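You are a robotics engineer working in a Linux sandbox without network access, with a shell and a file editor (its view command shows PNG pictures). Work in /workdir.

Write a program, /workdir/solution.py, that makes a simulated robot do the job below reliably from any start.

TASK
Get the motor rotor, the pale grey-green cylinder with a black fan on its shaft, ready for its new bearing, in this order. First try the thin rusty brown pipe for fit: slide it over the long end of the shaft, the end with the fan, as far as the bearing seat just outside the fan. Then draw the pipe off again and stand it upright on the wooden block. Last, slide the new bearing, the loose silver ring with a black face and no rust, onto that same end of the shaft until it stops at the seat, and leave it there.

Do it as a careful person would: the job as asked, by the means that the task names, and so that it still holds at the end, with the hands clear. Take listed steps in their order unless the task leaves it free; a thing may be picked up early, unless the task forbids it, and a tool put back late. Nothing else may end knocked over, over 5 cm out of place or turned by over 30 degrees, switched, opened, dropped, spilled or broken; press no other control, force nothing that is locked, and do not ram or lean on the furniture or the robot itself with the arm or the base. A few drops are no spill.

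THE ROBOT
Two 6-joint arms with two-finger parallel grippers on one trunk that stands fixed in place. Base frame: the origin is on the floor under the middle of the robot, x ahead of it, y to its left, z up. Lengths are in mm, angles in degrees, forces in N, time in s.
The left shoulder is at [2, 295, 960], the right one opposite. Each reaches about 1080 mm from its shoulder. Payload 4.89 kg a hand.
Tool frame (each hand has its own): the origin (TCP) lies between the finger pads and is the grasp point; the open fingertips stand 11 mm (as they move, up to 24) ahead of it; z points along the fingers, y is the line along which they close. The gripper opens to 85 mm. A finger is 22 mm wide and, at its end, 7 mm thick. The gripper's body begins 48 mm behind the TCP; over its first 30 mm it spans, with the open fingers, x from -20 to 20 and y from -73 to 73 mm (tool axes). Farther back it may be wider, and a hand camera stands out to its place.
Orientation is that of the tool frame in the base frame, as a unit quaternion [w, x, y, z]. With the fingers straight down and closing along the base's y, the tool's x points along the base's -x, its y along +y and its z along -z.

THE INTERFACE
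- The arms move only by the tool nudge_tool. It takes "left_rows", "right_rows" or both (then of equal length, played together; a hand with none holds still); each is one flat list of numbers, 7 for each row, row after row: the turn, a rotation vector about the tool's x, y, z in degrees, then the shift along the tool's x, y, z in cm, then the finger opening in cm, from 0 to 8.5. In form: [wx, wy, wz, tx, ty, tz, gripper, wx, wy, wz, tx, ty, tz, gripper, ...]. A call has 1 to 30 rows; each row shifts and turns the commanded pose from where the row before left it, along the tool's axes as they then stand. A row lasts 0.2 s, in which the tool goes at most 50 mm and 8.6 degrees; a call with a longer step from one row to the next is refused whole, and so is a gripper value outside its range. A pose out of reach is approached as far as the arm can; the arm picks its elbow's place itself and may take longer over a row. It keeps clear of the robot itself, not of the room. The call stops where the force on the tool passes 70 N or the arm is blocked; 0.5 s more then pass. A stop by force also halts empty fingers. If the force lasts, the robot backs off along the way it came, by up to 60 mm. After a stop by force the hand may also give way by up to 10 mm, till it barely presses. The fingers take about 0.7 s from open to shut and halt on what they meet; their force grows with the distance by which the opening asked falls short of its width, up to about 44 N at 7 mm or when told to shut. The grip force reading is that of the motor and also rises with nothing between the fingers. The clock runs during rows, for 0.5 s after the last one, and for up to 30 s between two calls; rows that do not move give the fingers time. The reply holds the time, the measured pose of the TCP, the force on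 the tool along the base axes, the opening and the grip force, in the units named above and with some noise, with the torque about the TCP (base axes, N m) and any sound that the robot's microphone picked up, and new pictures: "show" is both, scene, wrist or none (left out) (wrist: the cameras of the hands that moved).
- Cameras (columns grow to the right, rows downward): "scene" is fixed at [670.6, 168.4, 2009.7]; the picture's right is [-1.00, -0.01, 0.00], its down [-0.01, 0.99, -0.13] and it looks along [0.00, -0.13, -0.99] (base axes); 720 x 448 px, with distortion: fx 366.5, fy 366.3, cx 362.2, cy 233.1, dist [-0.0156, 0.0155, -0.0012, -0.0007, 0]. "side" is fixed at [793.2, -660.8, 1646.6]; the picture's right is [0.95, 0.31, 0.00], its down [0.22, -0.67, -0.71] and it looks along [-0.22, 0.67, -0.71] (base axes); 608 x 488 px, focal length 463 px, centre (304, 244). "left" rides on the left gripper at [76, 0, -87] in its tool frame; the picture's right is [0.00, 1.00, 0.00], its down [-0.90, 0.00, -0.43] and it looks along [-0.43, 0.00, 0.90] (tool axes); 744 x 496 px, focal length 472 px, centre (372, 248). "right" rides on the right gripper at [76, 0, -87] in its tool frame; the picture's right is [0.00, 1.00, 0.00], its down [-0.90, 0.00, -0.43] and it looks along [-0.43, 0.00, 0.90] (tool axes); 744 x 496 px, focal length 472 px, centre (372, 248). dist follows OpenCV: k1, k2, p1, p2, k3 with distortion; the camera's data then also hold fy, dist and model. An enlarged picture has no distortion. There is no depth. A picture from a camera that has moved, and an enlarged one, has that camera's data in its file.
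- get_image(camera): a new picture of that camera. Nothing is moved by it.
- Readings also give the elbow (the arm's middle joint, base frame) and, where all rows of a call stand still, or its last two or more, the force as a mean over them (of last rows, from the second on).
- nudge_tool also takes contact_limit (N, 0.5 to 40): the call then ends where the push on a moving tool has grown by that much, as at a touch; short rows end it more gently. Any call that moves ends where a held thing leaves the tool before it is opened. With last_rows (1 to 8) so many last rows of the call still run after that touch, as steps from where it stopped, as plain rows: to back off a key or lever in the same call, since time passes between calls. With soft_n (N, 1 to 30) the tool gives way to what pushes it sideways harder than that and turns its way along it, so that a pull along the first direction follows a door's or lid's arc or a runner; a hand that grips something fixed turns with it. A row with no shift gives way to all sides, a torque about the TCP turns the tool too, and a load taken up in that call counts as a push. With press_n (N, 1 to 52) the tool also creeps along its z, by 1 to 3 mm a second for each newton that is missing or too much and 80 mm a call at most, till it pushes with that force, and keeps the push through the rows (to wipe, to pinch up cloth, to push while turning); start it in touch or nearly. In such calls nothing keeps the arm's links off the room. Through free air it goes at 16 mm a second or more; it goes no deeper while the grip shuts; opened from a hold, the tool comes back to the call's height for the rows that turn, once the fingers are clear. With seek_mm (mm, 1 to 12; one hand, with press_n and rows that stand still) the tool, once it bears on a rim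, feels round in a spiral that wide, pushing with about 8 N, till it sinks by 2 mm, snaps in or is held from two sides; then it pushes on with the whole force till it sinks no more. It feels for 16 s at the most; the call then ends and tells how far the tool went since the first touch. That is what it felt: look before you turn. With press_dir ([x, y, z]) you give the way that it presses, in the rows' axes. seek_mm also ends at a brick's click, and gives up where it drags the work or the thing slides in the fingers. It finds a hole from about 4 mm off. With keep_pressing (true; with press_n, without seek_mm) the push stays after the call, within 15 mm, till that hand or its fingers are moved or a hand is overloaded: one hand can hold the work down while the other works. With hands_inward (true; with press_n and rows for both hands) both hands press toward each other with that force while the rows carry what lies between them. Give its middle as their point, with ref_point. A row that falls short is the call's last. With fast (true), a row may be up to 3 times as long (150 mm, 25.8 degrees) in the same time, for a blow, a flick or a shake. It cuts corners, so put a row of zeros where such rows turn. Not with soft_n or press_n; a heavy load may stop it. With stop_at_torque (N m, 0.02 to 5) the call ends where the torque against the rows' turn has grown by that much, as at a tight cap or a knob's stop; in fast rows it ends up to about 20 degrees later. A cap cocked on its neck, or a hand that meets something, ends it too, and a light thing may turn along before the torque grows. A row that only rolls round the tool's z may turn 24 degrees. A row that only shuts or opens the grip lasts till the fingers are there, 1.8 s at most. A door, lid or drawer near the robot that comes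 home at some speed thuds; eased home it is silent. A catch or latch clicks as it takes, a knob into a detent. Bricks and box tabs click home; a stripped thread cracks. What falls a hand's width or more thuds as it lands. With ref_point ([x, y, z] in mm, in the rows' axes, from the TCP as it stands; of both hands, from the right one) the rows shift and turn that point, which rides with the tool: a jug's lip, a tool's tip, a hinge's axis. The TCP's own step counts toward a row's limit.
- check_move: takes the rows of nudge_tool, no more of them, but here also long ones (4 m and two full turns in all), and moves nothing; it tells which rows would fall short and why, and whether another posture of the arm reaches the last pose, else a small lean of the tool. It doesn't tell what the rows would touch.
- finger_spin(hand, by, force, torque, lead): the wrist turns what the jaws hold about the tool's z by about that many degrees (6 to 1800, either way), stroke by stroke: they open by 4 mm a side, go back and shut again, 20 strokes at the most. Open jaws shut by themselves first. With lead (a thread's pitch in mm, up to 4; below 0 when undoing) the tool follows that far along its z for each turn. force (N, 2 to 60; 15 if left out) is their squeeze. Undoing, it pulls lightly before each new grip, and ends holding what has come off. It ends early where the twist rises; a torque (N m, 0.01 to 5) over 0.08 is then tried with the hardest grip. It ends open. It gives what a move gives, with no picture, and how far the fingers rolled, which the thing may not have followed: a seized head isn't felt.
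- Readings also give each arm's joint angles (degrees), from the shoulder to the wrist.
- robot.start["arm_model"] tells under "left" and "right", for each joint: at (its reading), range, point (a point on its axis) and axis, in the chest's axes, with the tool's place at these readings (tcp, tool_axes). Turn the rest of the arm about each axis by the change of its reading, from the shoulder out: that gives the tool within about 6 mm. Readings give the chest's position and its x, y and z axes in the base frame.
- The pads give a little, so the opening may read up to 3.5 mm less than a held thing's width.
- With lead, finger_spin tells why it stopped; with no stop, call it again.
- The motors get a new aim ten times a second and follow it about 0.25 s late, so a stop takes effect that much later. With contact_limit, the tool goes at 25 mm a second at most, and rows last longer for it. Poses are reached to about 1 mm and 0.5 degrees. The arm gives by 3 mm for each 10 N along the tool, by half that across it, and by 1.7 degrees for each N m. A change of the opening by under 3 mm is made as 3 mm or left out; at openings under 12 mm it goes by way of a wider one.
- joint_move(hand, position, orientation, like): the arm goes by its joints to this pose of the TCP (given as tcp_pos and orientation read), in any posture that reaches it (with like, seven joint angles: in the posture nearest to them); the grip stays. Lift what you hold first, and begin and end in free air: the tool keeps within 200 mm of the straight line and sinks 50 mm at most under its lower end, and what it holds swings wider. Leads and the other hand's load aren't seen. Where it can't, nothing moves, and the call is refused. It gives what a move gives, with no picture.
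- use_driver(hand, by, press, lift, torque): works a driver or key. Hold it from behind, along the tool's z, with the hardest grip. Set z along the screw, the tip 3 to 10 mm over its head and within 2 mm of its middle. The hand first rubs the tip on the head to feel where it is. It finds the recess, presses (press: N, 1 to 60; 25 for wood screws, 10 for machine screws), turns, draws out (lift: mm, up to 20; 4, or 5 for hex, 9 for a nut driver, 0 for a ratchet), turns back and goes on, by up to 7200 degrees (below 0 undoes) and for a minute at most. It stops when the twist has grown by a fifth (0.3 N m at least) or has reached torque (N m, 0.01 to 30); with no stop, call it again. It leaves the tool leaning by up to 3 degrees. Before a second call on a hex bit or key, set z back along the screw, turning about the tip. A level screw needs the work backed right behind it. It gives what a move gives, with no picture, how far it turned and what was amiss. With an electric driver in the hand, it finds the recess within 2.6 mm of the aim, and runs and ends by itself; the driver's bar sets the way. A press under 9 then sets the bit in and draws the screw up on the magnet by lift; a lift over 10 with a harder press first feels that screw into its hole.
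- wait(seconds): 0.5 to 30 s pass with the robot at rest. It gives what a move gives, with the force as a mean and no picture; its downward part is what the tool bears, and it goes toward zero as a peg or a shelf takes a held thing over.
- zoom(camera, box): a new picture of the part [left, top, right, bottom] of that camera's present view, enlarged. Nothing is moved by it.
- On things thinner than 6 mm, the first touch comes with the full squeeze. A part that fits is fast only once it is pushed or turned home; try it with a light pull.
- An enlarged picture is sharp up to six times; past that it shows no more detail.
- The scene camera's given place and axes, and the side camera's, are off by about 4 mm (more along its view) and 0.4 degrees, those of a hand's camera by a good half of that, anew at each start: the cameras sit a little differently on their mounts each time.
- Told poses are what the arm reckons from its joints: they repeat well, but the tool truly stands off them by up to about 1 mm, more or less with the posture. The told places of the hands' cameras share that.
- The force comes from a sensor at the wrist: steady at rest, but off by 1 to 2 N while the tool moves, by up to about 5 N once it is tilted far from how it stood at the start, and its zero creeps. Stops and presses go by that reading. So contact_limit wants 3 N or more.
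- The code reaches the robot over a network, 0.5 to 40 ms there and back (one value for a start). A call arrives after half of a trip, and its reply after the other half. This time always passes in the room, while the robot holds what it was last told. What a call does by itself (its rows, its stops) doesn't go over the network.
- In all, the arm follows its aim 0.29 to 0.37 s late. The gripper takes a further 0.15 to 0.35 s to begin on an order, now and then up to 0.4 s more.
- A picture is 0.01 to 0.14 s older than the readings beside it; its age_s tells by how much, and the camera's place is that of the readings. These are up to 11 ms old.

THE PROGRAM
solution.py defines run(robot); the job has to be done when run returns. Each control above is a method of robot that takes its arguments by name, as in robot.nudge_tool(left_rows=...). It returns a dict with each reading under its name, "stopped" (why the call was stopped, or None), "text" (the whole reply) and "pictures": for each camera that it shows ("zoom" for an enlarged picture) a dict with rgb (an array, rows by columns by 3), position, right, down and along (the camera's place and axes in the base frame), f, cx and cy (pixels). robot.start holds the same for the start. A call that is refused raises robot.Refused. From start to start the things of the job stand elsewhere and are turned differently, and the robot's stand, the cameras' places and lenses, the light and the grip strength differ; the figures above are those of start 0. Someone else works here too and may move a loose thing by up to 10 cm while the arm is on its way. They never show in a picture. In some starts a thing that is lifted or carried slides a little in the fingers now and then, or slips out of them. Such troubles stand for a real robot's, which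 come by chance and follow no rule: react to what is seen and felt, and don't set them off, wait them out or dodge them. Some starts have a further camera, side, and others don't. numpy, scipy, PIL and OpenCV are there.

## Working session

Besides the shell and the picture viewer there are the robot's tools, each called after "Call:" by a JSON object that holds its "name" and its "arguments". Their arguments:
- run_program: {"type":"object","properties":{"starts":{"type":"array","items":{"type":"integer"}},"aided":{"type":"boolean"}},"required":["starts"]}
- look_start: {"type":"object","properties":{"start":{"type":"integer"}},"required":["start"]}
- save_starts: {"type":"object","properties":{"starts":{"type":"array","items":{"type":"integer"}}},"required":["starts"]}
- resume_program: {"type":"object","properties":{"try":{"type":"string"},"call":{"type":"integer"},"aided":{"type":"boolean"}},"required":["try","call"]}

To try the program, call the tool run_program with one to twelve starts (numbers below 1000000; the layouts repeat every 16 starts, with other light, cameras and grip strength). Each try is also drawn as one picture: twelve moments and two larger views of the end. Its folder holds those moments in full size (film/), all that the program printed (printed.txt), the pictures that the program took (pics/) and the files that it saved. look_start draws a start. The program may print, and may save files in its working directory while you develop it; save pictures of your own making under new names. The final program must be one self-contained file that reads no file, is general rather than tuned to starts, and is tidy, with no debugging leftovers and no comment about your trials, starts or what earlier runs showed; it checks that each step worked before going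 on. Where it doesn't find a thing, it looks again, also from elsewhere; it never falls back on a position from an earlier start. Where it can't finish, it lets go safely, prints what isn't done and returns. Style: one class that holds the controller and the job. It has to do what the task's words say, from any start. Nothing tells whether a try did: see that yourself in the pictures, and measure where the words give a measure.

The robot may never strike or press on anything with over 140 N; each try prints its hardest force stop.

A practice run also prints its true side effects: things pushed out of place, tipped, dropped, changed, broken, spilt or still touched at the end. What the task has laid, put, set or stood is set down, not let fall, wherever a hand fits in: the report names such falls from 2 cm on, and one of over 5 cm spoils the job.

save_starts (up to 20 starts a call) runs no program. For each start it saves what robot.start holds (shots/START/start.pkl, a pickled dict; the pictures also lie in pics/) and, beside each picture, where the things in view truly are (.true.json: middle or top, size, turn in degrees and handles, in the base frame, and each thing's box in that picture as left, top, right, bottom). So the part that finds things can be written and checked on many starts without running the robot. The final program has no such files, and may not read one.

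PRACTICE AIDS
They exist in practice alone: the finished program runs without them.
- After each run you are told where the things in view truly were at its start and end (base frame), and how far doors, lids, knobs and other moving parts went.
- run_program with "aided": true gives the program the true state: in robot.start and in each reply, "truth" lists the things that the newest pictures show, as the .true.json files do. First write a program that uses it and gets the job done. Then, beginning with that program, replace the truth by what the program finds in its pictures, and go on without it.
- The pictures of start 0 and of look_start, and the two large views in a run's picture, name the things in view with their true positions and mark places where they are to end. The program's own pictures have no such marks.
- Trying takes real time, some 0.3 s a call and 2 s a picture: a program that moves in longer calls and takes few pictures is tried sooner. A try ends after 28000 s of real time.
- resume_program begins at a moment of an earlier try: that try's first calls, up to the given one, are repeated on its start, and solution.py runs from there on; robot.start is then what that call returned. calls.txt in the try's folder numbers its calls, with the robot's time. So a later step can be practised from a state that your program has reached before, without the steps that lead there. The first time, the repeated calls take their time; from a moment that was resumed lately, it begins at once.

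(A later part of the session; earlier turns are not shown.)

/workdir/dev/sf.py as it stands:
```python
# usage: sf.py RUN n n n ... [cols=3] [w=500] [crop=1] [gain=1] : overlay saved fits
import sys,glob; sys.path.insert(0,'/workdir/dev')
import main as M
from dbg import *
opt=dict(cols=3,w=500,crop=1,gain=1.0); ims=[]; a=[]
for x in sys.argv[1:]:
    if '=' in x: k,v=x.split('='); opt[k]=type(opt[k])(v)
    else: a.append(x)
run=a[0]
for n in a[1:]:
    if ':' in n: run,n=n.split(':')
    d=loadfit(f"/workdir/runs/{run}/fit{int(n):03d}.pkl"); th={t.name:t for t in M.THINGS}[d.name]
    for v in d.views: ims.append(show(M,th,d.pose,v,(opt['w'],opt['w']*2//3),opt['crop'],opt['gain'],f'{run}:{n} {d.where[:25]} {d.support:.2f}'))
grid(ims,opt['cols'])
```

Call:
{"name": "run_program", "arguments": {"starts": [0,1,2,3,4,5,6,8], "aided": true}}

```text
start 0: the program crashed; ended at 495 s after 221 calls; force stops 0; side effects: none; picture: runs/017_start0/film.png
truly, at the start (base frame, mm): steel drift pipe middle [696.0, -67.0, 873.0], turned 0.0 degrees; front bearing seat top [840.0, -185.0, 922.0], turned -90.0 degrees; hardwood block top [740.0, -300.0, 898.0], turned -90.0 degrees; new bearing middle [799.0, 443.0, 866.0], turned -59.0 degrees
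truly, at the end (base frame, mm): steel drift pipe middle [733.0, -302.0, 965.0], turned -80.0 degrees; front bearing seat top [840.0, -185.0, 922.0], turned -90.0 degrees; hardwood block top [740.0, -300.0, 898.0], turned -90.0 degrees; new bearing middle [894.0, -223.0, 866.0], turned -79.0 degrees; new bearing inner race middle [894.0, -223.0, 866.0], turned to 1.0 degrees (shut 0.0, open 360.0); motor rotor middle [840.0, -95.0, 907.0], turned -90.0 degrees; pump seal plate middle [1028.0, -145.0, 894.0], turned -105.0 degrees; hardwood block middle [740.0, -300.0, 879.0], turned -90.0 degrees; front puller jaw middle [1117.0, -194.0, 873.0], turned to -0.3 degrees (shut -6.0, open 28.0); earth lug middle [1062.0, -73.0, 866.0], turned -75.0 degrees; bearing puller middle [1143.0, -246.0, 903.0], turned -90.0 degrees; long brass screw middle [1053.0, -36.0, 863.0], turned -166.0 degrees; puller spindle middle [1143.0, -180.0, 886.0], slid to 0.0 (shut -60.0, open 2.0); upper puller jaw middle [1143.0, -192.0, 936.0], turned to 21.0 degrees (shut -6.0, open 28.0); puller screw middle [1143.0, -292.0, 897.0], turned to -0.0 degrees (shut -14400.0, open 480.0); pressure switch middle [1136.0, -316.0, 873.0], turned -92.0 degrees
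truly, parts that move: upper puller jaw turns from -6 (shut) to 28 (open) degrees: 21 at the start, 21 to 21 on the way, 21 at the end; front puller jaw turns from -6 (shut) to 28 (open) degrees: -0.3 at the start, -0.3 to -0.3 on the way, -0.3 at the end; puller spindle slides from -60 (shut) to 2 (open) mm: 0 at the start, 0 to 0 on the way, 0 at the end; puller screw turns from -14400 (shut) to 480 (open) degrees: -0 at the start, -0 to -0 on the way, -0 at the end; rear puller jaw turns from -6 (shut) to 28 (open) degrees: -0 at the start, -0 to -0 on the way, -0 at the end; new bearing inner race turns from 0 (shut) to 360 (open) degrees: 0 at the start, 0 to 1 on the way, 1 at the end; shaft seal box lid turns from 0 (shut) to 150 (open) degrees: -0 at the start, -0 to -0 on the way, -0 at the end
Done: surveying the bench.
INJECT pipe follow<follow<travel row 0/30 at [-134.  102.   58.] up 0.02 width 0.0
Setback: the pipe has left the fingers.
LIES pipe [-146.  122.   13.] tilt 89 yaw 2.0
INJECT pipe follow<follow<travel row 7/30 at [-109.   33.   62.] up 0.06 width 0.0
Setback: the pipe has left the fingers.
LIES pipe [-130.   57.   13.] tilt 89 yaw 2.0
Setback: the pipe is not seen where it should be.
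Setback: the pipe has left the fingers.
Done: trying the pipe on the shaft.
Done: standing the pipe on the block.
INJECT bearing follow<follow<travel row 10/16 at [ 10. -70. 112.] up 0.35 width 0.0
Setback: the bearing has left the fingers.
LIES bearing [  5. -35.   6.] tilt 0 yaw -78.0
DRAGGED [50.  4.  0.]
Setback: there is no free way for the hand.
Setback: there is no free way for the hand.
Setback: there is no free way for the hand.
Setback: there is no free way for the hand.
Setback: there is no free way for the hand.
Setback: there is no free way for the hand.
Setback: there is no free way for the hand.
Setback: there is no free way for the hand.
Setback: there is no free way for the hand.
Setback: there is no free way for the hand.
too many setbacks

start 1: the program ran to its end; ended at 628 s after 254 calls; force stops 0; side effects: drift pipe on the floor; picture: runs/017_start1/film.png
truly, at the start (base frame, mm): steel drift pipe middle [646.0, -67.0, 873.0], turned 0.0 degrees; front bearing seat top [790.0, -185.0, 922.0], turned -90.0 degrees; hardwood block top [690.0, -300.0, 898.0], turned -90.0 degrees; new bearing middle [896.0, 423.0, 866.0], turned 111.0 degrees; hardwood block middle [690.0, -300.0, 879.0], turned -90.0 degrees; motor rotor middle [790.0, -95.0, 907.0], turned -90.0 degrees
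truly, at the end (base frame, mm): steel drift pipe middle [18.0, -228.0, 13.0], turned 40.0 degrees; front bearing seat top [790.0, -185.0, 922.0], turned -90.0 degrees; hardwood block top [690.0, -300.0, 898.0], turned -90.0 degrees; new bearing middle [896.0, 423.0, 866.0], turned 111.0 degrees
truly, parts that move: upper puller jaw turns from -6 (shut) to 28 (open) degrees: 21 at the start, 21 to 21 on the way, 21 at the end; front puller jaw turns from -6 (shut) to 28 (open) degrees: -0.3 at the start, -0.3 to -0.3 on the way, -0.3 at the end; puller spindle slides from -60 (shut) to 2 (open) mm: 0 at the start, 0 to 0 on the way, 0 at the end; puller screw turns from -14400 (shut) to 480 (open) degrees: -0 at the start, -0 to -0 on the way, -0 at the end; new bearing inner race turns from 0 (shut) to 360 (open) degrees: 0 at the start, 0 to 0 on the way, 0 at the end
Done: surveying the bench.
Done: trying the pipe on the shaft.
INJECT pipe follow<follow<travel row 9/30 at [ -85. -131.  105.] up 0.17 width 0.0
Setback: the pipe has left the fingers.
LIES pipe [ -88. -117.   50.] tilt 90 yaw -28.0
OFF pipe [-150.  752.  -39.]
Setback: the pipe is not seen where it should be.
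OFF pipe [-150.  744.  -39.]
Setback: the pipe is not seen where it should be.
OFF pipe [-147.  752.  -49.]
Setback: the pipe is out of reach.
OFF pipe [-150.  693.  -39.]
Setback: the pipe is not seen where it should be.
OFF pipe [-149.  702.  -42.]
Setback: the pipe is not seen where it should be.
INJECT pipe follow<follow<feel row 9/19 at [-109. -114.  103.] up 1.00 width 23.9
Setback: the pipe found no footing where it should.
INJECT pipe follow<follow<travel row 2/30 at [-132.  -83.  130.] up 0.96 width 0.0
Setback: the pipe has left the fingers.
Not done: standing the pipe on the block.
Not done: sliding the bearing to its seat.
Not done: seeing that the pipe still stands.

start 2: the program crashed; ended at 756 s after 350 calls; force stops 0; side effects: none; picture: runs/017_start2/film.png
truly, at the start (base frame, mm): steel drift pipe middle [646.0, -67.0, 873.0], turned 0.0 degrees; front bearing seat top [790.0, -185.0, 922.0], turned -90.0 degrees; hardwood block top [690.0, -300.0, 898.0], turned -90.0 degrees; new bearing middle [754.0, 488.0, 866.0], turned 88.0 degrees
truly, at the end (base frame, mm): steel drift pipe middle [681.0, -303.0, 965.0], turned 124.0 degrees; front bearing seat top [787.0, -185.0, 922.0], turned -91.0 degrees; hardwood block top [690.0, -300.0, 898.0], turned -90.0 degrees; new bearing middle [787.0, -203.0, 924.0], turned 151.0 degrees; motor rotor middle [789.0, -94.0, 907.0], turned -91.0 degrees; new bearing inner race middle [787.0, -203.0, 924.0], turned to 38.4 degrees (shut 0.0, open 360.0); hardwood block middle [690.0, -300.0, 879.0], turned -90.0 degrees; flange nut middle [1001.0, -46.0, 863.0], turned -90.0 degrees
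truly, parts that move: upper puller jaw turns from -6 (shut) to 28 (open) degrees: 21 at the start, 21 to 21 on the way, 21 at the end; front puller jaw turns from -6 (shut) to 28 (open) degrees: -0.3 at the start, -0.3 to -0.3 on the way, -0.3 at the end; puller screw turns from -14400 (shut) to 480 (open) degrees: -0 at the start, -0 to -0 on the way, -0 at the end; puller spindle slides from -60 (shut) to 2 (open) mm: 0 at the start, 0 to 0 on the way, 0 at the end; rear puller jaw turns from -6 (shut) to 28 (open) degrees: -0 at the start, -0 to -0 on the way, -0 at the end; new bearing inner race turns from 0 (shut) to 360 (open) degrees: 0 at the start, 0 to 38.4 on the way, 38.4 at the end; bearing box lid turns from 0 (shut) to 150 (open) degrees: -0 at the start, -0 to -0 on the way, -0 at the end; shaft seal box lid turns from 0 (shut) to 150 (open) degrees: -0 at the start, -0 to -0 on the way, -0 at the end
Done: surveying the bench.
INJECT pipe follow<follow<travel row 17/30 at [-82. -73.  68.] up 0.12 width 23.1
Setback: the hand did not get where it was sent.
INJECT pipe follow<follow<travel row 17/22 at [-141.  108.   71.] up 0.03 width 0.0
Setback: the pipe has left the fingers.
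LIES pipe [-140.  129.   13.] tilt 89 yaw 2.0
Setback: the pipe has left the fingers.
Done: trying the pipe on the shaft.
Done: standing the pipe on the block.
Setback: the bearing has left the fingers.
INJECT bearing follow<follow<feel row 2/10 at [ -0. -54.  70.] up 0.17 width 0.0
Setback: the bearing has left the fingers.
LIES bearing [-15. -90.   6.] tilt 180 yaw -66.0
INJECT bearing follow<follow<feel row 6/13 at [  0. -32.  67.] up 0.17 width 40.0
LIES bearing [ -1. -35.  67.] tilt 84 yaw -11.0
INJECT bearing follow<follow<feel row 3/7 at [ -0. -29.  66.] up 0.17 width 39.6
INJECT bearing follow<follow<feel row 3/7 at [ -0. -26.  66.] up 0.16 width 39.6
INJECT bearing follow<follow<feel row 3/30 at [ -0. -19.  65.] up 0.16 width 39.6
Setback: no stop was met on the shaft.
INJECT bearing follow<follow<feel row 0/14 at [ -0. -26.  66.] up 0.16 width 39.6
INJECT bearing follow<follow<travel row 0/28 at [ -1. -26. 110.] up 0.16 width 0.0
Setback: the bearing has left the fingers.
LIES bearing [ -3. -17.  64.] tilt 100 yaw 151.0
Setback: the bearing was not found.
too many looks

start 3: the program ran to its end; ended at 534 s after 240 calls; force stops 0; side effects: none; picture: runs/017_start3/film.png
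truly, at the start (base frame, mm): steel drift pipe middle [696.0, -67.0, 873.0], turned 0.0 degrees; front bearing seat top [840.0, -185.0, 922.0], turned -90.0 degrees; hardwood block top [740.0, -300.0, 898.0], turned -90.0 degrees; new bearing middle [926.0, 313.0, 866.0], turned -89.0 degrees; hardwood block middle [740.0, -300.0, 879.0], turned -90.0 degrees
truly, at the end (base frame, mm): steel drift pipe middle [731.0, -300.0, 965.0], turned 87.0 degrees; front bearing seat top [840.0, -185.0, 922.0], turned -90.0 degrees; hardwood block top [740.0, -300.0, 898.0], turned -90.0 degrees; new bearing middle [840.0, -192.0, 922.0], turned 128.0 degrees
truly, parts that move: upper puller jaw turns from -6 (shut) to 28 (open) degrees: 21 at the start, 21 to 21 on the way, 21 at the end; front puller jaw turns from -6 (shut) to 28 (open) degrees: -0.3 at the start, -0.3 to -0.3 on the way, -0.3 at the end; puller screw turns from -14400 (shut) to 480 (open) degrees: -0 at the start, -0 to -0 on the way, -0 at the end; puller spindle slides from -60 (shut) to 2 (open) mm: 0 at the start, 0 to 0 on the way, 0 at the end; rear puller jaw turns from -6 (shut) to 28 (open) degrees: -0 at the start, -0 to -0 on the way, -0 at the end; new bearing inner race turns from 0 (shut) to 360 (open) degrees: 0 at the start, 0 to 1.5 on the way, 1.3 at the end; shaft seal box lid turns from 0 (shut) to 150 (open) degrees: -0 at the start, -0 to -0 on the way, -0 at the end; repair kit box lid turns from 0 (shut) to 150 (open) degrees: -0 at the start, -0 to -0 on the way, -0 at the end
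Done: surveying the bench.
INJECT pipe follow<follow<feel row 13/22 at [  1. -69.  73.] up 0.16 width 24.0
Setback: no stop was met on the shaft.
INJECT pipe follow<follow<feel row 13/16 at [   0. -131.   83.] up 0.16 width 0.0
Setback: the pipe has left the fingers.
LIES pipe [  87. -108.   13.] tilt 89 yaw -168.0
Done: trying the pipe on the shaft.
Done: standing the pipe on the block.
INJECT bearing follow<follow<travel row 8/26 at [-89.  42.  88.] up 1.00 width 0.0
Setback: the bearing has left the fingers.
LIES bearing [-94.  62.   6.] tilt 0 yaw -114.0
INJECT bearing follow<follow<travel row 9/22 at [-69. -10. 108.] up 1.00 width 0.0
Setback: the bearing has left the fingers.
LIES bearing [-70.  14.   6.] tilt 0 yaw -131.0
Setback: the bearing has left the fingers.
Done: sliding the bearing to its seat.
Done: seeing that the pipe still stands.

start 4: the program ran to its end; ended at 508 s after 191 calls; force stops 0; side effects: none; picture: runs/017_start4/film.png
truly, at the start (base frame, mm): steel drift pipe middle [696.0, -117.0, 873.0], turned 0.0 degrees; front bearing seat top [840.0, -235.0, 922.0], turned -90.0 degrees; hardwood block top [740.0, -350.0, 898.0], turned -90.0 degrees; new bearing middle [671.0, 242.0, 866.0], turned 107.0 degrees; hardwood block middle [740.0, -350.0, 879.0], turned -90.0 degrees
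truly, at the end (base frame, mm): steel drift pipe middle [825.0, -352.0, 873.0], turned -178.0 degrees; front bearing seat top [840.0, -235.0, 922.0], turned -90.0 degrees; hardwood block top [740.0, -350.0, 898.0], turned -90.0 degrees; new bearing middle [671.0, 242.0, 866.0], turned 107.0 degrees
truly, parts that move: upper puller jaw turns from -6 (shut) to 28 (open) degrees: 21 at the start, 21 to 21 on the way, 21 at the end; front puller jaw turns from -6 (shut) to 28 (open) degrees: -0.3 at the start, -0.3 to -0.3 on the way, -0.3 at the end; puller spindle slides from -60 (shut) to 2 (open) mm: 0 at the start, 0 to 0 on the way, 0 at the end; new bearing inner race turns from 0 (shut) to 360 (open) degrees: 0 at the start, 0 to 0 on the way, 0 at the end; puller screw turns from -14400 (shut) to 480 (open) degrees: -0 at the start, -0 to -0 on the way, -0 at the end; rear puller jaw turns from -6 (shut) to 28 (open) degrees: -0 at the start, -0 to -0 on the way, -0 at the end
Done: surveying the bench.
INJECT pipe follow<follow<travel row 26/30 at [   2. -140.   71.] up 0.16 width 0.0
Setback: the pipe has left the fingers.
LIES pipe [ -20. -115.   13.] tilt 89 yaw -165.0
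Setback: the fingers did not get round the pipe.
Setback: the fingers did not get round the pipe.
Setback: the fingers did not get round the pipe.
Setback: the fingers did not get round the pipe.
Setback: the fingers did not get round the pipe.
Setback: the fingers did not get round the pipe.
Setback: the fingers did not get round the pipe.
Not done: trying the pipe on the shaft.
Not done: standing the pipe on the block.
Not done: sliding the bearing to its seat.
Not done: seeing that the pipe still stands.

start 5: the program ran to its end; ended at 430 s after 175 calls; force stops 0; side effects: none; picture: runs/017_start5/film.png
truly, at the start (base frame, mm): steel drift pipe middle [746.0, -17.0, 873.0], turned 0.0 degrees; front bearing seat top [890.0, -135.0, 922.0], turned -90.0 degrees; hardwood block top [790.0, -250.0, 898.0], turned -90.0 degrees; new bearing middle [785.0, 459.0, 866.0], turned -164.0 degrees; new bearing inner race middle [785.0, 459.0, 866.0], turned to 0.0 degrees (shut 0.0, open 360.0)
truly, at the end (base frame, mm): steel drift pipe middle [836.0, -82.0, 873.0], turned 8.0 degrees; front bearing seat top [891.0, -135.0, 922.0], turned -90.0 degrees; hardwood block top [790.0, -250.0, 898.0], turned -90.0 degrees; new bearing middle [785.0, 459.0, 866.0], turned -164.0 degrees
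truly, parts that move: new bearing inner race turns from 0 (shut) to 360 (open) degrees: 0 at the start, 0 to 0 on the way, 0 at the end; upper puller jaw turns from -6 (shut) to 28 (open) degrees: 21 at the start, 21 to 21 on the way, 21 at the end; front puller jaw turns from -6 (shut) to 28 (open) degrees: -0.3 at the start, -0.3 to -0.3 on the way, -0.3 at the end; puller spindle slides from -60 (shut) to 2 (open) mm: 0 at the start, 0 to 0 on the way, 0 at the end; puller screw turns from -14400 (shut) to 480 (open) degrees: -0 at the start, -0 to -0 on the way, -0 at the end; rear puller jaw turns from -6 (shut) to 28 (open) degrees: -0 at the start, -0 to -0 on the way, -0 at the end
Done: surveying the bench.
INJECT pipe follow<follow<travel row 7/30 at [-108.   30.   63.] up 0.05 width 0.0
Setback: the pipe has left the fingers.
LIES pipe [-105.   61.   13.] tilt 89 yaw -175.0
Setback: the pipe has left the fingers.
Setback: the pipe has left the fingers.
Setback: the fingers did not get round the pipe.
Setback: the fingers did not get round the pipe.
Setback: the pipe is out of reach.
Setback: the pipe is not seen where it should be.
Setback: the fingers did not get round the pipe.
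Not done: trying the pipe on the shaft.
Not done: standing the pipe on the block.
Not done: sliding the bearing to its seat.
Not done: seeing that the pipe still stands.

start 6: the program ran to its end; ended at 574 s after 279 calls; force stops 0; side effects: none; picture: runs/017_start6/film.png
truly, at the start (base frame, mm): steel drift pipe middle [696.0, -117.0, 873.0], turned 0.0 degrees; front bearing seat top [840.0, -235.0, 922.0], turned -90.0 degrees; hardwood block top [740.0, -350.0, 898.0], turned -90.0 degrees; new bearing middle [735.0, 225.0, 866.0], turned 4.0 degrees; hardwood block middle [740.0, -350.0, 879.0], turned -90.0 degrees
truly, at the end (base frame, mm): steel drift pipe middle [733.0, -352.0, 965.0], turned -46.0 degrees; front bearing seat top [840.0, -235.0, 922.0], turned -90.0 degrees; hardwood block top [740.0, -350.0, 898.0], turned -90.0 degrees; new bearing middle [840.0, -241.0, 923.0], turned -16.0 degrees
truly, parts that move: upper puller jaw turns from -6 (shut) to 28 (open) degrees: 21 at the start, 21 to 21 on the way, 21 at the end; front puller jaw turns from -6 (shut) to 28 (open) degrees: -0.3 at the start, -0.3 to -0.3 on the way, -0.3 at the end; new bearing inner race turns from 0 (shut) to 360 (open) degrees: 0 at the start, -29 to 2.2 on the way, -27.6 at the end; ratchet lever turns from -25 (shut) to 25 (open) degrees: -25 at the start, -25 to -25 on the way, -25 at the end; puller spindle slides from -60 (shut) to 2 (open) mm: 0 at the start, 0 to 0 on the way, 0 at the end; puller screw turns from -14400 (shut) to 480 (open) degrees: -0 at the start, -0 to -0 on the way, -0 at the end; shaft seal box lid turns from 0 (shut) to 150 (open) degrees: -0 at the start, -0 to -0 on the way, -0 at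 the end; bearing box lid turns from 0 (shut) to 150 (open) degrees: -0 at the start, -0 to -0 on the way, -0 at the end
Done: surveying the bench.
INJECT pipe follow<follow<feel row 5/7 at [  0. -54.  70.] up 0.16 width 24.0
Setback: no stop was met on the shaft.
INJECT pipe follow<follow<feel row 5/20 at [  0. -85.  76.] up 0.16 width 24.0
INJECT pipe follow<follow<travel row 1/30 at [  0. -85. 135.] up 0.16 width 0.0
Setback: the pipe has left the fingers.
LIES pipe [ -1. -74.  68.] tilt 88 yaw -18.0
OFF pipe [  9.  -2. -14.]
Done: trying the pipe on the shaft.
Done: standing the pipe on the block.
Setback: the fingers did not get round the bearing.
INJECT bearing follow<follow<feel row 6/12 at [  0. -31.  68.] up 0.16 width 39.9
LIES bearing [ -0. -39.  66.] tilt 81 yaw -18.0
INJECT bearing follow<follow<feel row 2/9 at [ -1. -38.  65.] up 0.17 width 39.9
LIES bearing [ -0. -41.  67.] tilt 81 yaw -14.0
INJECT bearing follow<follow<feel row 0/2 at [  1. -41.  70.] up 0.16 width 39.9
INJECT bearing follow<follow<feel row 0/12 at [  1. -38.  70.] up 0.16 width 39.6
INJECT bearing follow<follow<feel row 0/2 at [  1. -42.  70.] up 0.16 width 39.9
LIES bearing [ -0. -41.  66.] tilt 81 yaw -10.0
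INJECT bearing follow<follow<feel row 0/13 at [ -0. -40.  67.] up 0.16 width 39.9
INJECT bearing follow<follow<feel row 0/2 at [  0. -43.  68.] up 0.16 width 39.6
LIES bearing [ -0. -39.  66.] tilt 80 yaw -8.0
INJECT bearing follow<follow<feel row 0/2 at [  1. -49.  76.] up 0.15 width 0.0
Setback: the bearing has left the fingers.
LIES bearing [ -0. -37.  65.] tilt 81 yaw -7.0
OFF bearing [-3. -6.  9.]
Done: sliding the bearing to its seat.
Done: seeing that the pipe still stands.

start 8: the program ran to its end; ended at 786 s after 335 calls; force stops 0; side effects: none; picture: runs/017_start8/film.png
truly, at the start (base frame, mm): steel drift pipe middle [746.0, -117.0, 873.0], turned 0.0 degrees; front bearing seat top [890.0, -235.0, 922.0], turned -90.0 degrees; hardwood block top [790.0, -350.0, 898.0], turned -90.0 degrees; new bearing middle [784.0, 487.0, 866.0], turned 144.0 degrees
truly, at the end (base frame, mm): steel drift pipe middle [779.0, -351.0, 965.0], turned -74.0 degrees; front bearing seat top [890.0, -235.0, 922.0], turned -90.0 degrees; hardwood block top [786.0, -349.0, 898.0], turned -93.0 degrees; new bearing middle [890.0, -242.0, 922.0], turned -2.0 degrees
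truly, parts that move: upper puller jaw turns from -6 (shut) to 28 (open) degrees: 21 at the start, 21 to 21 on the way, 21 at the end; front puller jaw turns from -6 (shut) to 28 (open) degrees: -0.3 at the start, -0.3 to -0.3 on the way, -0.3 at the end; puller spindle slides from -60 (shut) to 2 (open) mm: 0 at the start, 0 to 0 on the way, 0 at the end; puller screw turns from -14400 (shut) to 480 (open) degrees: -0 at the start, -0 to -0 on the way, -0 at the end; rear puller jaw turns from -6 (shut) to 28 (open) degrees: -0 at the start, -0 to -0 on the way, -0 at the end; new bearing inner race turns from 0 (shut) to 360 (open) degrees: 0 at the start, -1.5 to 0.2 on the way, -1.5 at the end
Done: surveying the bench.
INJECT pipe follow<follow<travel row 24/30 at [-113.   44.   61.] up 0.05 width 0.0
Setback: the pipe has left the fingers.
LIES pipe [-119.   68.   13.] tilt 89 yaw -2.0
INJECT pipe follow<follow<feel row 4/13 at [  0. -95.  78.] up 0.16 width 0.0
Setback: the pipe has left the fingers.
LIES pipe [   4. -101.   40.] tilt 114 yaw 116.0
Setback: the pipe is not seen where it should be.
DRAGGED [-40. -69.  -3.]
DRAGGED [21. 12. -4.]
Setback: the pipe has left the fingers.
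Done: trying the pipe on the shaft.
Done: standing the pipe on the block.
Setback: the bearing has left the fingers.
INJECT bearing follow<follow<travel row 2/25 at [-104.   92.   62.] up 1.00 width 0.0
Setback: the bearing has left the fingers.
LIES bearing [-111.  106.    6.] tilt 0 yaw 81.0
INJECT bearing follow<follow<travel row 8/24 at [-83.  23.  91.] up 1.00 width 0.0
Setback: the bearing has left the fingers.
LIES bearing [-87.  37.   6.] tilt 0 yaw 67.0
Done: sliding the bearing to its seat.
Done: seeing that the pipe still stands.
```

```bash
cd /workdir; cat > dev/lg.sh <<'E'
#!/bin/sh
# usage: lg.sh RUN FROM TO [all]
awk -v a=$2 -v b=$3 '/^ *[0-9]+\.[0-9] [lr] /{t=$1} t>=a&&t<=b' /workdir/runs/$1/log.txt | if [ -z "$4" ]; then grep -v "recognise\|guesses\| like \|look_at"; else cat; fi | sed 's/follow<//g; s/ stopped in row/ row/; s/ bench 8.*//; s/(right hand).*//; s/  */ /g; s/, /,/g' | cut -c1-165
E
chmod +x dev/lg.sh; dev/lg.sh 017_start4 70 200 | head -42; echo; dev/lg.sh 017_start5 150 330 | head -60
```

```text
 74.6 r travel<carry_level<bring_to_shaft n=30 at [837.8,-384.4,946.8] F=[-1.5,1.1,-0.1] w=0.0 q=[-15,36,76,120,66,-108] mouth [ -1.06 -12.13 72.45] 
## Setback: the pipe has left the fingers.
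 78.2 r feel<back_away<empty_hand n=15 at [822.4,-409.7,1010.9] F=[-1.1,0.8,-0.3] w=0.0 q=[-17,32,73,111,66,-111] 
## LIES pipe [ -20. -115. 13.] tilt 89 yaw -165.0
 120.7 r travel<grasp<drag_clear n=12 at [828.2,-434.4,947.2] F=[-0.5,-0.1,-0.3] w=37.6 q=[-15,46,53,88,78,-105] 
 fit066 pipe confirm<grasp<drag_clear s=0.78 at [ 818.5 -286.1 871.1] z [0.004,-1.0,0.02] moved [ 1.42 0.8 -0.08 -0.21 -0.01]
 123.1 r move<close_on<grasp n=1 at [826.5,-430.5,940.7] F=[0.2,-0.3,-0.2] w=37.6 q=[-14,46,54,89,79,-105] 
 126.1 r feel<close_on<grasp n=12 at [821.1,-420.8,896.0] F=[0.2,-0.9,0.0] w=37.6 q=[-14,46,60,95,78,-104] 
 128.5 r feel<close_on<grasp n=18 at [821.5,-421.0,887.7] F=[0.1,-0.1,0.6] w=38.0 q=[-14,47,60,96,78,-104] STOP row 9 
 129.3 r move<close_on<grasp n=1 at [820.3,-420.1,888.9] F=[0.5,-0.5,-0.1] w=37.6 q=[-14,46,60,96,78,-104] 
 130.5 r set_fingers<close_on<grasp n=1 at [820.3,-420.2,889.0] F=[0.3,-0.9,-0.5] w=28.0 q=[-14,46,60,96,78,-104] 
 131.7 r set_fingers<grasp<drag_clear n=1 at [820.4,-420.2,889.0] F=[0.7,-0.9,-0.5] w=38.0 q=[-14,46,60,96,78,-104] 
## Setback: the fingers did not get round the pipe.
 135.3 r feel<back_away<empty_hand n=15 at [829.9,-436.4,957.5] F=[-0.5,0.1,-0.8] w=38.0 q=[-15,46,51,86,79,-105] 
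 183.0 r travel<grasp<drag_clear n=13 at [821.4,-433.5,949.2] F=[-0.6,-0.2,-0.3] w=37.6 q=[-15,40,64,100,77,-106] 
 fit115 pipe confirm<grasp<drag_clear s=0.80 at [ 824. -286.3 870.4] z [-0.001,-1.0,0.023] moved [ 1.32 -0.28 0.51 0.22 0.24]
 185.4 r move<close_on<grasp n=1 at [824.1,-431.1,940.0] F=[-0.5,-0.2,0.0] w=37.6 q=[-15,41,64,101,77,-105] 
 188.4 r feel<close_on<grasp n=12 at [824.1,-419.9,895.6] F=[-0.2,-0.2,-0.5] w=37.6 q=[-14,42,68,107,77,-105] 
 190.8 r feel<close_on<grasp n=17 at [824.0,-420.9,885.1] F=[0.0,-0.1,0.4] w=37.6 q=[-14,43,69,108,77,-105] STOP row 9 
 191.6 r move<close_on<grasp n=1 at [823.9,-419.9,887.0] F=[-0.3,-0.3,-0.8] w=37.6 q=[-14,43,69,108,76,-105] 
 193.0 r set_fingers<close_on<grasp n=1 at [823.8,-419.7,887.0] F=[-0.5,0.3,-0.3] w=27.6 q=[-14,43,68,108,77,-104] 
 194.2 r set_fingers<grasp<drag_clear n=1 at [823.9,-419.7,887.2] F=[-0.2,0.1,-0.6] w=38.0 q=[-14,43,68,108,77,-104] 
## Setback: the fingers did not get round the pipe.
 197.8 r feel<back_away<empty_hand n=15 at [823.8,-436.7,956.4] F=[-0.1,0.1,-0.2] w=38.0 q=[-16,40,63,99,77,-106] 

 163.2 r travel<grasp<pick n=20 at [780.9,-48.0,940.4] F=[0.8,-0.7,-0.1] w=37.9 q=[27,54,44,92,121,116] 
 fit088 pipe confirm<grasp<pick s=0.73 at [786.9 -19.6 872.2] z [0.082,-0.997,0.013] moved [-0.26 0.14 0.61 0.07 0.21]
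 165.8 r move<close_on<grasp n=1 at [782.4,-56.7,934.4] F=[0.2,0.1,-0.1] w=37.9 q=[26,54,46,94,121,115] 
 168.9 r feel<close_on<grasp n=12 at [789.8,-79.7,895.6] F=[1.1,-0.2,0.2] w=37.9 q=[24,54,51,101,121,113] 
 171.1 r feel<close_on<grasp n=18 at [789.9,-79.3,888.4] F=[0.9,-0.6,0.7] w=38.4 q=[24,54,52,101,121,113] STOP row 8 
 172.0 r move<close_on<grasp n=1 at [789.8,-78.1,889.7] F=[0.8,-0.1,-0.6] w=37.9 q=[24,54,51,101,121,113] 
 173.5 r set_fingers<close_on<grasp n=1 at [789.9,-78.0,889.7] F=[0.9,-0.3,-0.3] w=24.0 q=[24,54,51,101,121,113] 
 174.8 r move<pick<take n=3 at [789.4,-78.2,934.6] F=[1.1,-0.1,-0.6] w=0.0 q=[24,52,48,96,121,113] STOP row 3 
## Setback: the pipe has left the fingers.
 178.5 r feel<back_away<empty_hand n=15 at [778.4,-43.0,994.6] F=[0.8,-0.8,-0.8] w=0.0 q=[27,54,37,84,121,116] 
 221.9 r travel<grasp<drag_clear n=18 at [825.6,-163.0,946.3] F=[-1.3,0.5,1.2] w=37.7 q=[4,38,74,126,75,-92] 
 fit129 pipe confirm<grasp<drag_clear s=0.71 at [826.4 -14.1 872.2] z [0.12,-0.993,0.013] moved [-0.98 -0. 1.27 -0.23 0.16]
 224.5 r move<close_on<grasp n=1 at [828.5,-159.8,937.5] F=[-0.7,0.5,0.6] w=37.7 q=[5,40,73,126,75,-93] 
 227.6 r feel<close_on<grasp n=12 at [838.1,-147.5,896.7] F=[-1.1,-0.2,1.2] w=37.7 q=[6,43,72,130,76,-92] 
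 229.6 r feel<close_on<grasp n=18 at [837.7,-147.4,890.3] F=[-0.5,0.4,2.1] w=37.7 q=[6,44,73,131,76,-92] STOP row 7 
 230.5 r move<close_on<grasp n=1 at [838.0,-147.5,890.8] F=[-2.6,1.0,0.0] w=37.2 q=[6,44,73,131,76,-92] 
 231.8 r set_fingers<close_on<grasp n=1 at [838.9,-148.2,891.4] F=[0.0,0.0,0.9] w=27.6 q=[6,44,73,131,76,-92] 
 233.1 r set_fingers<grasp<drag_clear n=1 at [838.4,-148.0,891.1] F=[-3.0,0.2,-0.3] w=37.7 q=[6,44,73,131,76,-91] 
## Setback: the fingers did not get round the pipe.
 236.6 r feel<back_away<empty_hand n=14 at [823.4,-167.6,957.0] F=[-0.5,0.7,0.1] w=37.9 q=[4,37,73,125,75,-93] 
 273.8 r travel<grasp<drag_clear n=9 at [824.3,-163.8,945.4] F=[-0.4,0.6,1.1] w=37.7 q=[4,38,74,126,75,-92] 
 fit159 pipe confirm<grasp<drag_clear s=0.76 at [826.3 -13.9 871.7] z [0.122,-0.992,0.016] moved [-0.01 0.04 0.61 0.03 0.2 ]
 276.4 r move<close_on<grasp n=1 at [828.7,-159.6,938.6] F=[-1.0,0.0,1.1] w=37.9 q=[5,40,72,126,76,-93] 
 279.5 r feel<close_on<grasp n=12 at [838.2,-147.2,895.7] F=[-0.7,0.0,0.7] w=37.9 q=[6,44,72,130,75,-92] 
 281.1 r feel<close_on<grasp n=18 at [837.9,-147.3,891.1] F=[-0.6,0.0,1.2] w=37.7 q=[6,44,73,131,75,-92] STOP row 6 
 282.1 r move<close_on<grasp n=1 at [838.4,-147.4,891.8] F=[-3.0,0.8,-0.1] w=37.2 q=[6,44,73,131,75,-92] 
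 283.4 r set_fingers<close_on<grasp n=1 at [839.4,-147.6,892.4] F=[-0.1,0.5,1.8] w=28.1 q=[6,44,72,131,75,-92] 
 284.7 r set_fingers<grasp<drag_clear n=1 at [838.8,-147.7,891.9] F=[-2.4,0.6,0.0] w=37.7 q=[6,44,73,131,75,-92] 
## Setback: the fingers did not get round the pipe.
 288.4 r feel<back_away<empty_hand n=15 at [823.3,-167.2,958.2] F=[-0.4,0.9,0.8] w=37.9 q=[4,37,73,125,75,-93] 
## Setback: the pipe is out of reach.
```

```bash
cd /workdir; dev/lg.sh 017_start0 400 500 | head -34; echo; dev/lg.sh 017_start1 100 150 all | grep -v " s=0.[0-3]" | head -40
```

```text
 402.0 l feel<back_away<let_go n=15 at [714.2,-11.8,942.7] F=[1.1,0.6,0.0] w=54.0 q=[12,37,81,127,53,106] 
 410.7 l travel<park<use n=32 at [418.1,477.9,1240.6] F=[1.0,-0.3,-0.2] w=54.0 q=[-31,-19,91,73,90,-31] 
 418.0 r travel<grasp<pick n=30 at [693.9,-22.8,934.0] F=[-1.1,0.3,0.9] w=54.0 q=[33,43,67,108,128,-86] 
 fit190 bearing confirm<grasp<pick s=0.85 at [714.2 -59.5 859.9] z [0.004,0.001,1.0] moved [-0.14 0.43 -0.34 -0.02 -0.02]
 420.5 r move<close_on<grasp n=1 at [697.0,-30.6,928.1] F=[-1.2,0.6,0.6] w=54.0 q=[32,43,69,110,128,-87] 
 423.5 r feel<close_on<grasp n=12 at [712.7,-54.2,891.7] F=[-1.4,0.7,0.2] w=54.0 q=[30,45,72,116,128,-90] 
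 425.8 r feel<close_on<grasp n=17 at [712.4,-54.5,883.2] F=[-1.7,0.4,1.3] w=54.0 q=[30,46,72,117,128,-89] STOP row 9 
 426.6 r move<close_on<grasp n=1 at [711.2,-54.4,886.1] F=[-0.9,0.6,0.5] w=54.0 q=[30,45,72,117,128,-89] 
 428.5 r set_fingers<close_on<grasp n=1 at [711.2,-54.3,886.3] F=[-0.4,1.1,1.0] w=40.0 q=[30,45,72,117,128,-89] 
 429.8 r move<pick<take n=3 at [711.3,-55.1,931.5] F=[-0.7,0.7,-0.5] w=40.0 q=[30,42,70,112,128,-89] 
 fit191 bearing measure_hold<pick<take s=0.90 at [714.6 -59.9 904.2] z [0.004,-0.0,1.0] moved [ 0.47 -0.51 -0.9 0. 0. ]
 fit192 bearing measure_hold<pick<take s=0.88 at [714.6 -59.9 903.9] z [0.004,-0.0,1.0] moved [ 0.5 -0.49 -1.23 0. 0. ]
 438.0 r travel<carry_level<bring_to_shaft n=25 at [845.2,-248.2,996.5] F=[-1.2,0.5,-0.4] w=40.0 q=[13,42,64,119,126,-111] 
## INJECT bearing travel row 10/16 at [ 10. -70. 112.] up 0.35 width 0.0
 444.8 r travel<carry_level<bring_to_shaft n=16 at [852.6,-275.9,985.5] F=[0.4,0.1,-0.2] w=0.0 q=[-8,52,38,74,61,-103] 
## Setback: the bearing has left the fingers.
 447.7 r feel<back_away<empty_hand n=11 at [860.9,-300.9,1026.7] F=[0.6,0.9,-0.5] w=0.0 q=[-9,56,26,64,62,-104] 
## LIES bearing [ 5. -35. 6.] tilt 0 yaw -78.0
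 475.0 r travel<grasp<drag_clear n=20 at [860.6,-264.6,933.6] F=[-0.5,0.5,0.3] w=54.0 q=[-8,58,35,72,58,54] mouth [ 23.7 -22.51 69.02] 
 fit213 bearing confirm<grasp<drag_clear s=0.81 at [ 842.9 -222.3 859.1] z [-0.001,-0.0,1.0] moved [-0.62 -2.82 -0.55 0.02 0.02]
 477.4 r move<close_on<grasp n=1 at [855.3,-252.2,927.3] F=[0.1,0.2,-0.3] w=54.0 q=[-7,57,38,74,58,54] mouth [ 19.49 -27.73 55.77] 
 480.5 r feel<close_on<grasp n=12 at [845.3,-228.2,891.5] F=[0.5,-0.2,0.1] w=54.0 q=[-6,56,45,82,57,56] mouth [ 16.97 -60.38 26.02] 
 482.6 r feel<close_on<grasp n=18 at [845.2,-228.6,882.9] F=[0.3,1.3,1.1] w=54.0 q=[-6,57,45,81,57,56] mouth [ 18.64 -68.63 24.66] STOP row 8 
 483.5 r move<close_on<grasp n=1 at [845.2,-226.3,886.1] F=[0.5,0.6,0.0] w=54.0 q=[-5,57,45,82,57,56] mouth [ 18.07 -65.24 23.17] 
 485.4 r set_fingers<close_on<grasp n=1 at [845.3,-226.5,886.3] F=[0.4,0.4,0.2] w=39.6 q=[-5,57,45,82,57,56] mouth [ 18.13 -65.06 23.4 ] 
 492.5 r feel<drag_clear<drag_clear n=13 at [895.0,-226.7,886.3] F=[0.7,0.8,-0.1] w=39.6 q=[-5,69,21,70,57,56] 
 493.7 r set_fingers<let_go<drag_clear n=1 at [895.1,-226.7,886.2] F=[0.6,0.8,0.0] w=45.6 q=[-5,69,21,70,57,56] 
 494.9 r set_fingers<let_go<drag_clear n=1 at [895.1,-226.7,886.2] F=[0.6,0.7,-0.1] w=53.6 q=[-5,69,21,70,57,56] 
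## DRAGGED [50. 4. 0.]
## Setback: there is no free way for the hand.
## Setback: there is no free way for the hand.
## Setback: there is no free way for the hand.
## Setback: there is no free way for the hand.
## Setback: there is no free way for the hand.

 101.5 r feel<draw_off<stand_pipe n=20 at [787.8,-324.0,958.2] F=[-1.2,0.9,-3.3] w=23.9 q=[-10,30,84,121,68,-104] mouth [-0.04 -1.15 64.94] 
## INJECT pipe travel row 9/30 at [ -85. -131. 105.] up 0.17 width 0.0
 108.0 r travel<set_down<stand_pipe n=32 at [706.7,-327.4,979.9] F=[-0.9,-0.3,-1.4] w=0.0 q=[-15,25,86,99,60,-55] 
## Setback: the pipe has left the fingers.
 111.7 r feel<back_away<empty_hand n=15 at [709.6,-364.7,1038.9] F=[-2.2,-0.1,-1.3] w=0.0 q=[-18,24,79,88,60,-59] 
 115.1 r travel<look_at<look_at n=8 at [678.9,-311.4,1110.0] F=[-0.1,-0.7,-0.4] w=85.1 q=[-2,16,76,92,90,-44] 
## LIES pipe [ -88. -117. 50.] tilt 90 yaw -28.0
 like block [[689.0,-301.0]]
 fit039 block recognise<find<find s=0.72 at [ 690. -301.2 896.8] z [0.0,0.0,1.0] moved [ 0.07 -0.69 0.01 0. 0. ]
 fit041 block recognise<find<find s=0.73 at [ 689.9 -301.3 897.2] z [0.007,0.006,1.0] moved [ 0.01 -0.62 -0.76 0.4 0.33]
 fit042 block recognise<find<find s=0.68 at [ 689.8 -301.4 897.7] z [-0.0,0.0,1.0] moved [-0.12 0.21 0.9 -0. 0. ]
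 fit043 block recognise<find<find s=0.68 at [ 689.7 -301.4 897.8] z [-0.002,0.003,1.0] moved [-0.08 0.18 0.63 -0.52 -0.16]
 120.9 r travel<look_at<look_at n=7 at [693.9,-327.0,1195.7] F=[0.1,-0.5,-0.6] w=85.1 q=[-4,20,59,79,90,-41] 
 like pipe [[693.0,-313.0]]
 128.9 r travel<look_at<look_at n=7 at [655.2,-394.8,1177.5] F=[-0.7,1.3,-0.8] w=85.1 q=[-19,6,82,93,70,-75] 
 like pipe [[681.0,-348.0],[651.0,-296.0]]
 fit065 pipe recognise<find<find s=0.42 at [ 655. -366.7 916.3] z [0.056,0.917,-0.394] moved [-7.57 0.09 -0.43 3.94 -3.19]
 fit075 pipe recognise<find<find s=0.42 at [ 599.9 -346.4 869.4] z [0.925,0.015,0.379] moved [ 3.23 0.81 0. 0.96 -1.14]
 147.2 r travel<look_at<look_at n=6 at [617.7,-427.1,1107.4] F=[-1.1,0.8,-0.3] w=85.1 q=[-24,2,95,100,70,-84] 
 like pipe [[685.0,-345.0],[650.0,-295.0]]
 fit095 pipe recognise<find<find s=0.42 at [ 635. -386.4 909.8] z [0.098,0.978,-0.187] moved [-0.95 1. 3.67 11.46 -0.71]
 fit096 pipe recognise<find<find s=0.41 at [ 654. -254.8 911.1] z [-0.038,-0.991,0.125] moved [ 8.41 2.38 -1.46 -6.49 2.81]
 like pipe [[640.0,-70.0],[560.0,582.0],[685.0,-260.0]]
```

```bash
cd /workdir; grep -n "pipe recog" runs/017_start1/log.txt | sed -n 1,12p | cut -c1-150; grep "pipe recog" runs/017_start1/log.txt | grep "s=0.[5-9]" | cut -c1-150 | head -20; OMP_NUM_THREADS=1 python3 dev/sf.py 017_start1 44 65 95 crop=0
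```

```text
33:  fit019 pipe recognise<find<find s=0.68 at [ 653.9 -135.5  868.7] z [-0.101, 0.995, 0.008] moved [-5.41 -2.07 -1.26  0.21  0.78]
34:  fit020 pipe recognise<find<find s=0.82 at [640.2  -1.  870.1] z [0.095, -0.995, 0.012] moved [ 3.48 -0.66  1.08 -0.    0.46]
35:  fit021 pipe recognise<find<find s=0.23 at [ 616.2 -249.5  870. ] z [1.0, 0.01, 0.012] moved [ 3.04 -0.72 -1.3   0.03  0.58]
36:  fit022 pipe recognise<find<find s=0.29 at [ 746.2 -249.4  869. ] z [-1.0, 0.006, 0.012] moved [-3.11 -1.78  6.3   0.01 -0.37]
37:  fit023 pipe recognise<find<find s=0.20 at [ 598.7 -236.9  905.2] z [0.989, -0.036, -0.144] moved [ 1.88 -3.51 -6.08  8.99 -2.09]
38:  fit024 pipe recognise<find<find s=0.22 at [ 731.1 -235.1  904.7] z [-1.0, -0.001, -0.011] moved [-3.73 -4.13  8.64  1.29  0.05]
39:  fit025 pipe recognise<find<find s=0.06 at [ 615.1 -238.5  914.2] z [0.928, -0.072, -0.365] moved [ 5.69 -2.76 -2.09  2.14 -4.14]
40:  fit026 pipe recognise<find<find s=0.27 at [ 741.9 -248.7  870.2] z [-0.953, 0.108, 0.283] moved [ 4.47 -0.79  2.8   4.14 -6.23]
41:  fit027 pipe recognise<find<find s=0.39 at [ 597.2 -247.2  864.6] z [0.924, -0.073, 0.376] moved [ -2.96  -0.56 -13.6   -1.45  -4.21]
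42:  fit028 pipe recognise<find<find s=0.45 at [ 725.4 -257.1  914.2] z [-0.953, -0.107, -0.285] moved [12.93  1.95 11.24 -2.66  6.15]
43:  fit029 pipe recognise<find<find s=0.69 at [ 654.  -135.5  868.5] z [-0.102, 0.995, 0.008] moved [-0.11 -0.18  0.02  0.03  0.05]
44:  fit030 pipe recognise<find<find s=0.84 at [640.2  -1.1 870.2] z [0.095, -0.995, 0.012] moved [-0.01  0.13  0.07 -0.01 -0.  ]
  fit019 pipe recognise<find<find s=0.68 at [ 653.9 -135.5  868.7] z [-0.101, 0.995, 0.008] moved [-5.41 -2.07 -1.26  0.21  0.78]
  fit020 pipe recognise<find<find s=0.82 at [640.2  -1.  870.1] z [0.095, -0.995, 0.012] moved [ 3.48 -0.66  1.08 -0.    0.46]
  fit029 pipe recognise<find<find s=0.69 at [ 654.  -135.5  868.5] z [-0.102, 0.995, 0.008] moved [-0.11 -0.18  0.02  0.03  0.05]
  fit030 pipe recognise<find<find s=0.84 at [640.2  -1.1 870.2] z [0.095, -0.995, 0.012] moved [-0.01  0.13  0.07 -0.01 -0.  ]
  fit119 pipe recognise<find<find s=0.60 at [554.1 434.8 871.4] z [-0.006, 1.0, 0.011] moved [0.94 0.58 4.79 0.03 0.33]
  fit120 pipe recognise<find<find s=0.51 at [553.8 564.8 871.3] z [-0.002, -1.0, 0.013] moved [-1.22  0.59  0.2  -0.08 -0.11]
  fit124 pipe recognise<find<find s=0.54 at [554.  434.6 871.4] z [-0.005, 1.0, 0.011] moved [ 0.05  0.04 -0.16  0.01 -0.04]
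  fit125 pipe recognise<find<find s=0.57 at [553.8 564.9 871.5] z [-0.002, -1.0, 0.014] moved [-0.02  0.14 -0.1  -0.03 -0.03]
  fit126 pipe recognise<find<find s=0.50 at [553.7 379.9 870.2] z [-0.006, 1.0, 0.012] moved [-0.12 -0.51 -0.06 -0.03  0.35]
  fit131 pipe recognise<find<find s=0.55 at [553.7 380.  870.1] z [-0.005, 1.0, 0.012] moved [-0.02 -0.16  0.17  0.   -0.06]
  fit132 pipe recognise<find<find s=0.55 at [553.4 514.9 870.5] z [-0.002, -1.0, 0.011] moved [ 0.12 -0.16 -0.37  0.01 -0.03]
  fit139 pipe recognise<find<find s=0.55 at [553.7 350.1 870.1] z [-0.005, 1.0, 0.012] moved [-0.3  -0.65 -2.48 -0.    0.28]
  fit140 pipe recognise<find<find s=0.55 at [553.4 485.1 870.3] z [-0.002, -1.0, 0.011] moved [ 0.04 -0.53  2.45  0.05 -0.09]
  fit145 pipe recognise<find<find s=0.50 at [553.5 485.1 870.3] z [-0.002, -1.0, 0.011] moved [ 0.05  0.04  0.    0.   -0.02]
  fit149 pipe recognise<find<find s=0.50 at [555.7 350.5 870.7] z [-0.007, 1.0, 0.012] moved [ 2.6  -0.07 -2.09 -0.01  0.41]
  fit150 pipe recognise<find<find s=0.51 at [555.3 485.5 870.5] z [-0.0, -1.0, 0.012] moved [-3.06 -0.24  2.11  0.01 -0.01]
  fit155 pipe recognise<find<find s=0.66 at [568.5 424.6 870.1] z [-0.006, 1.0, 0.012] moved [-0.1  -0.72  2.08 -0.02  0.36]
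  fit156 pipe recognise<find<find s=0.62 at [567.9 559.9 869.6] z [0.004, -1.0, 0.01] moved [-0.5  -1.09 -2.36  0.11  0.2 ]
  fit158 pipe recognise<find<find s=0.66 at [569.4 368.6 866.8] z [0.003, -1.0, 0.008] moved [ 1.06 -3.8  -8.57  0.23  0.19]
  fit160 pipe recognise<find<find s=0.54 at [568.6 425.6 870.2] z [-0.008, 1.0, 0.012] moved [-0.07  0.12  1.03  0.    0.09]
```

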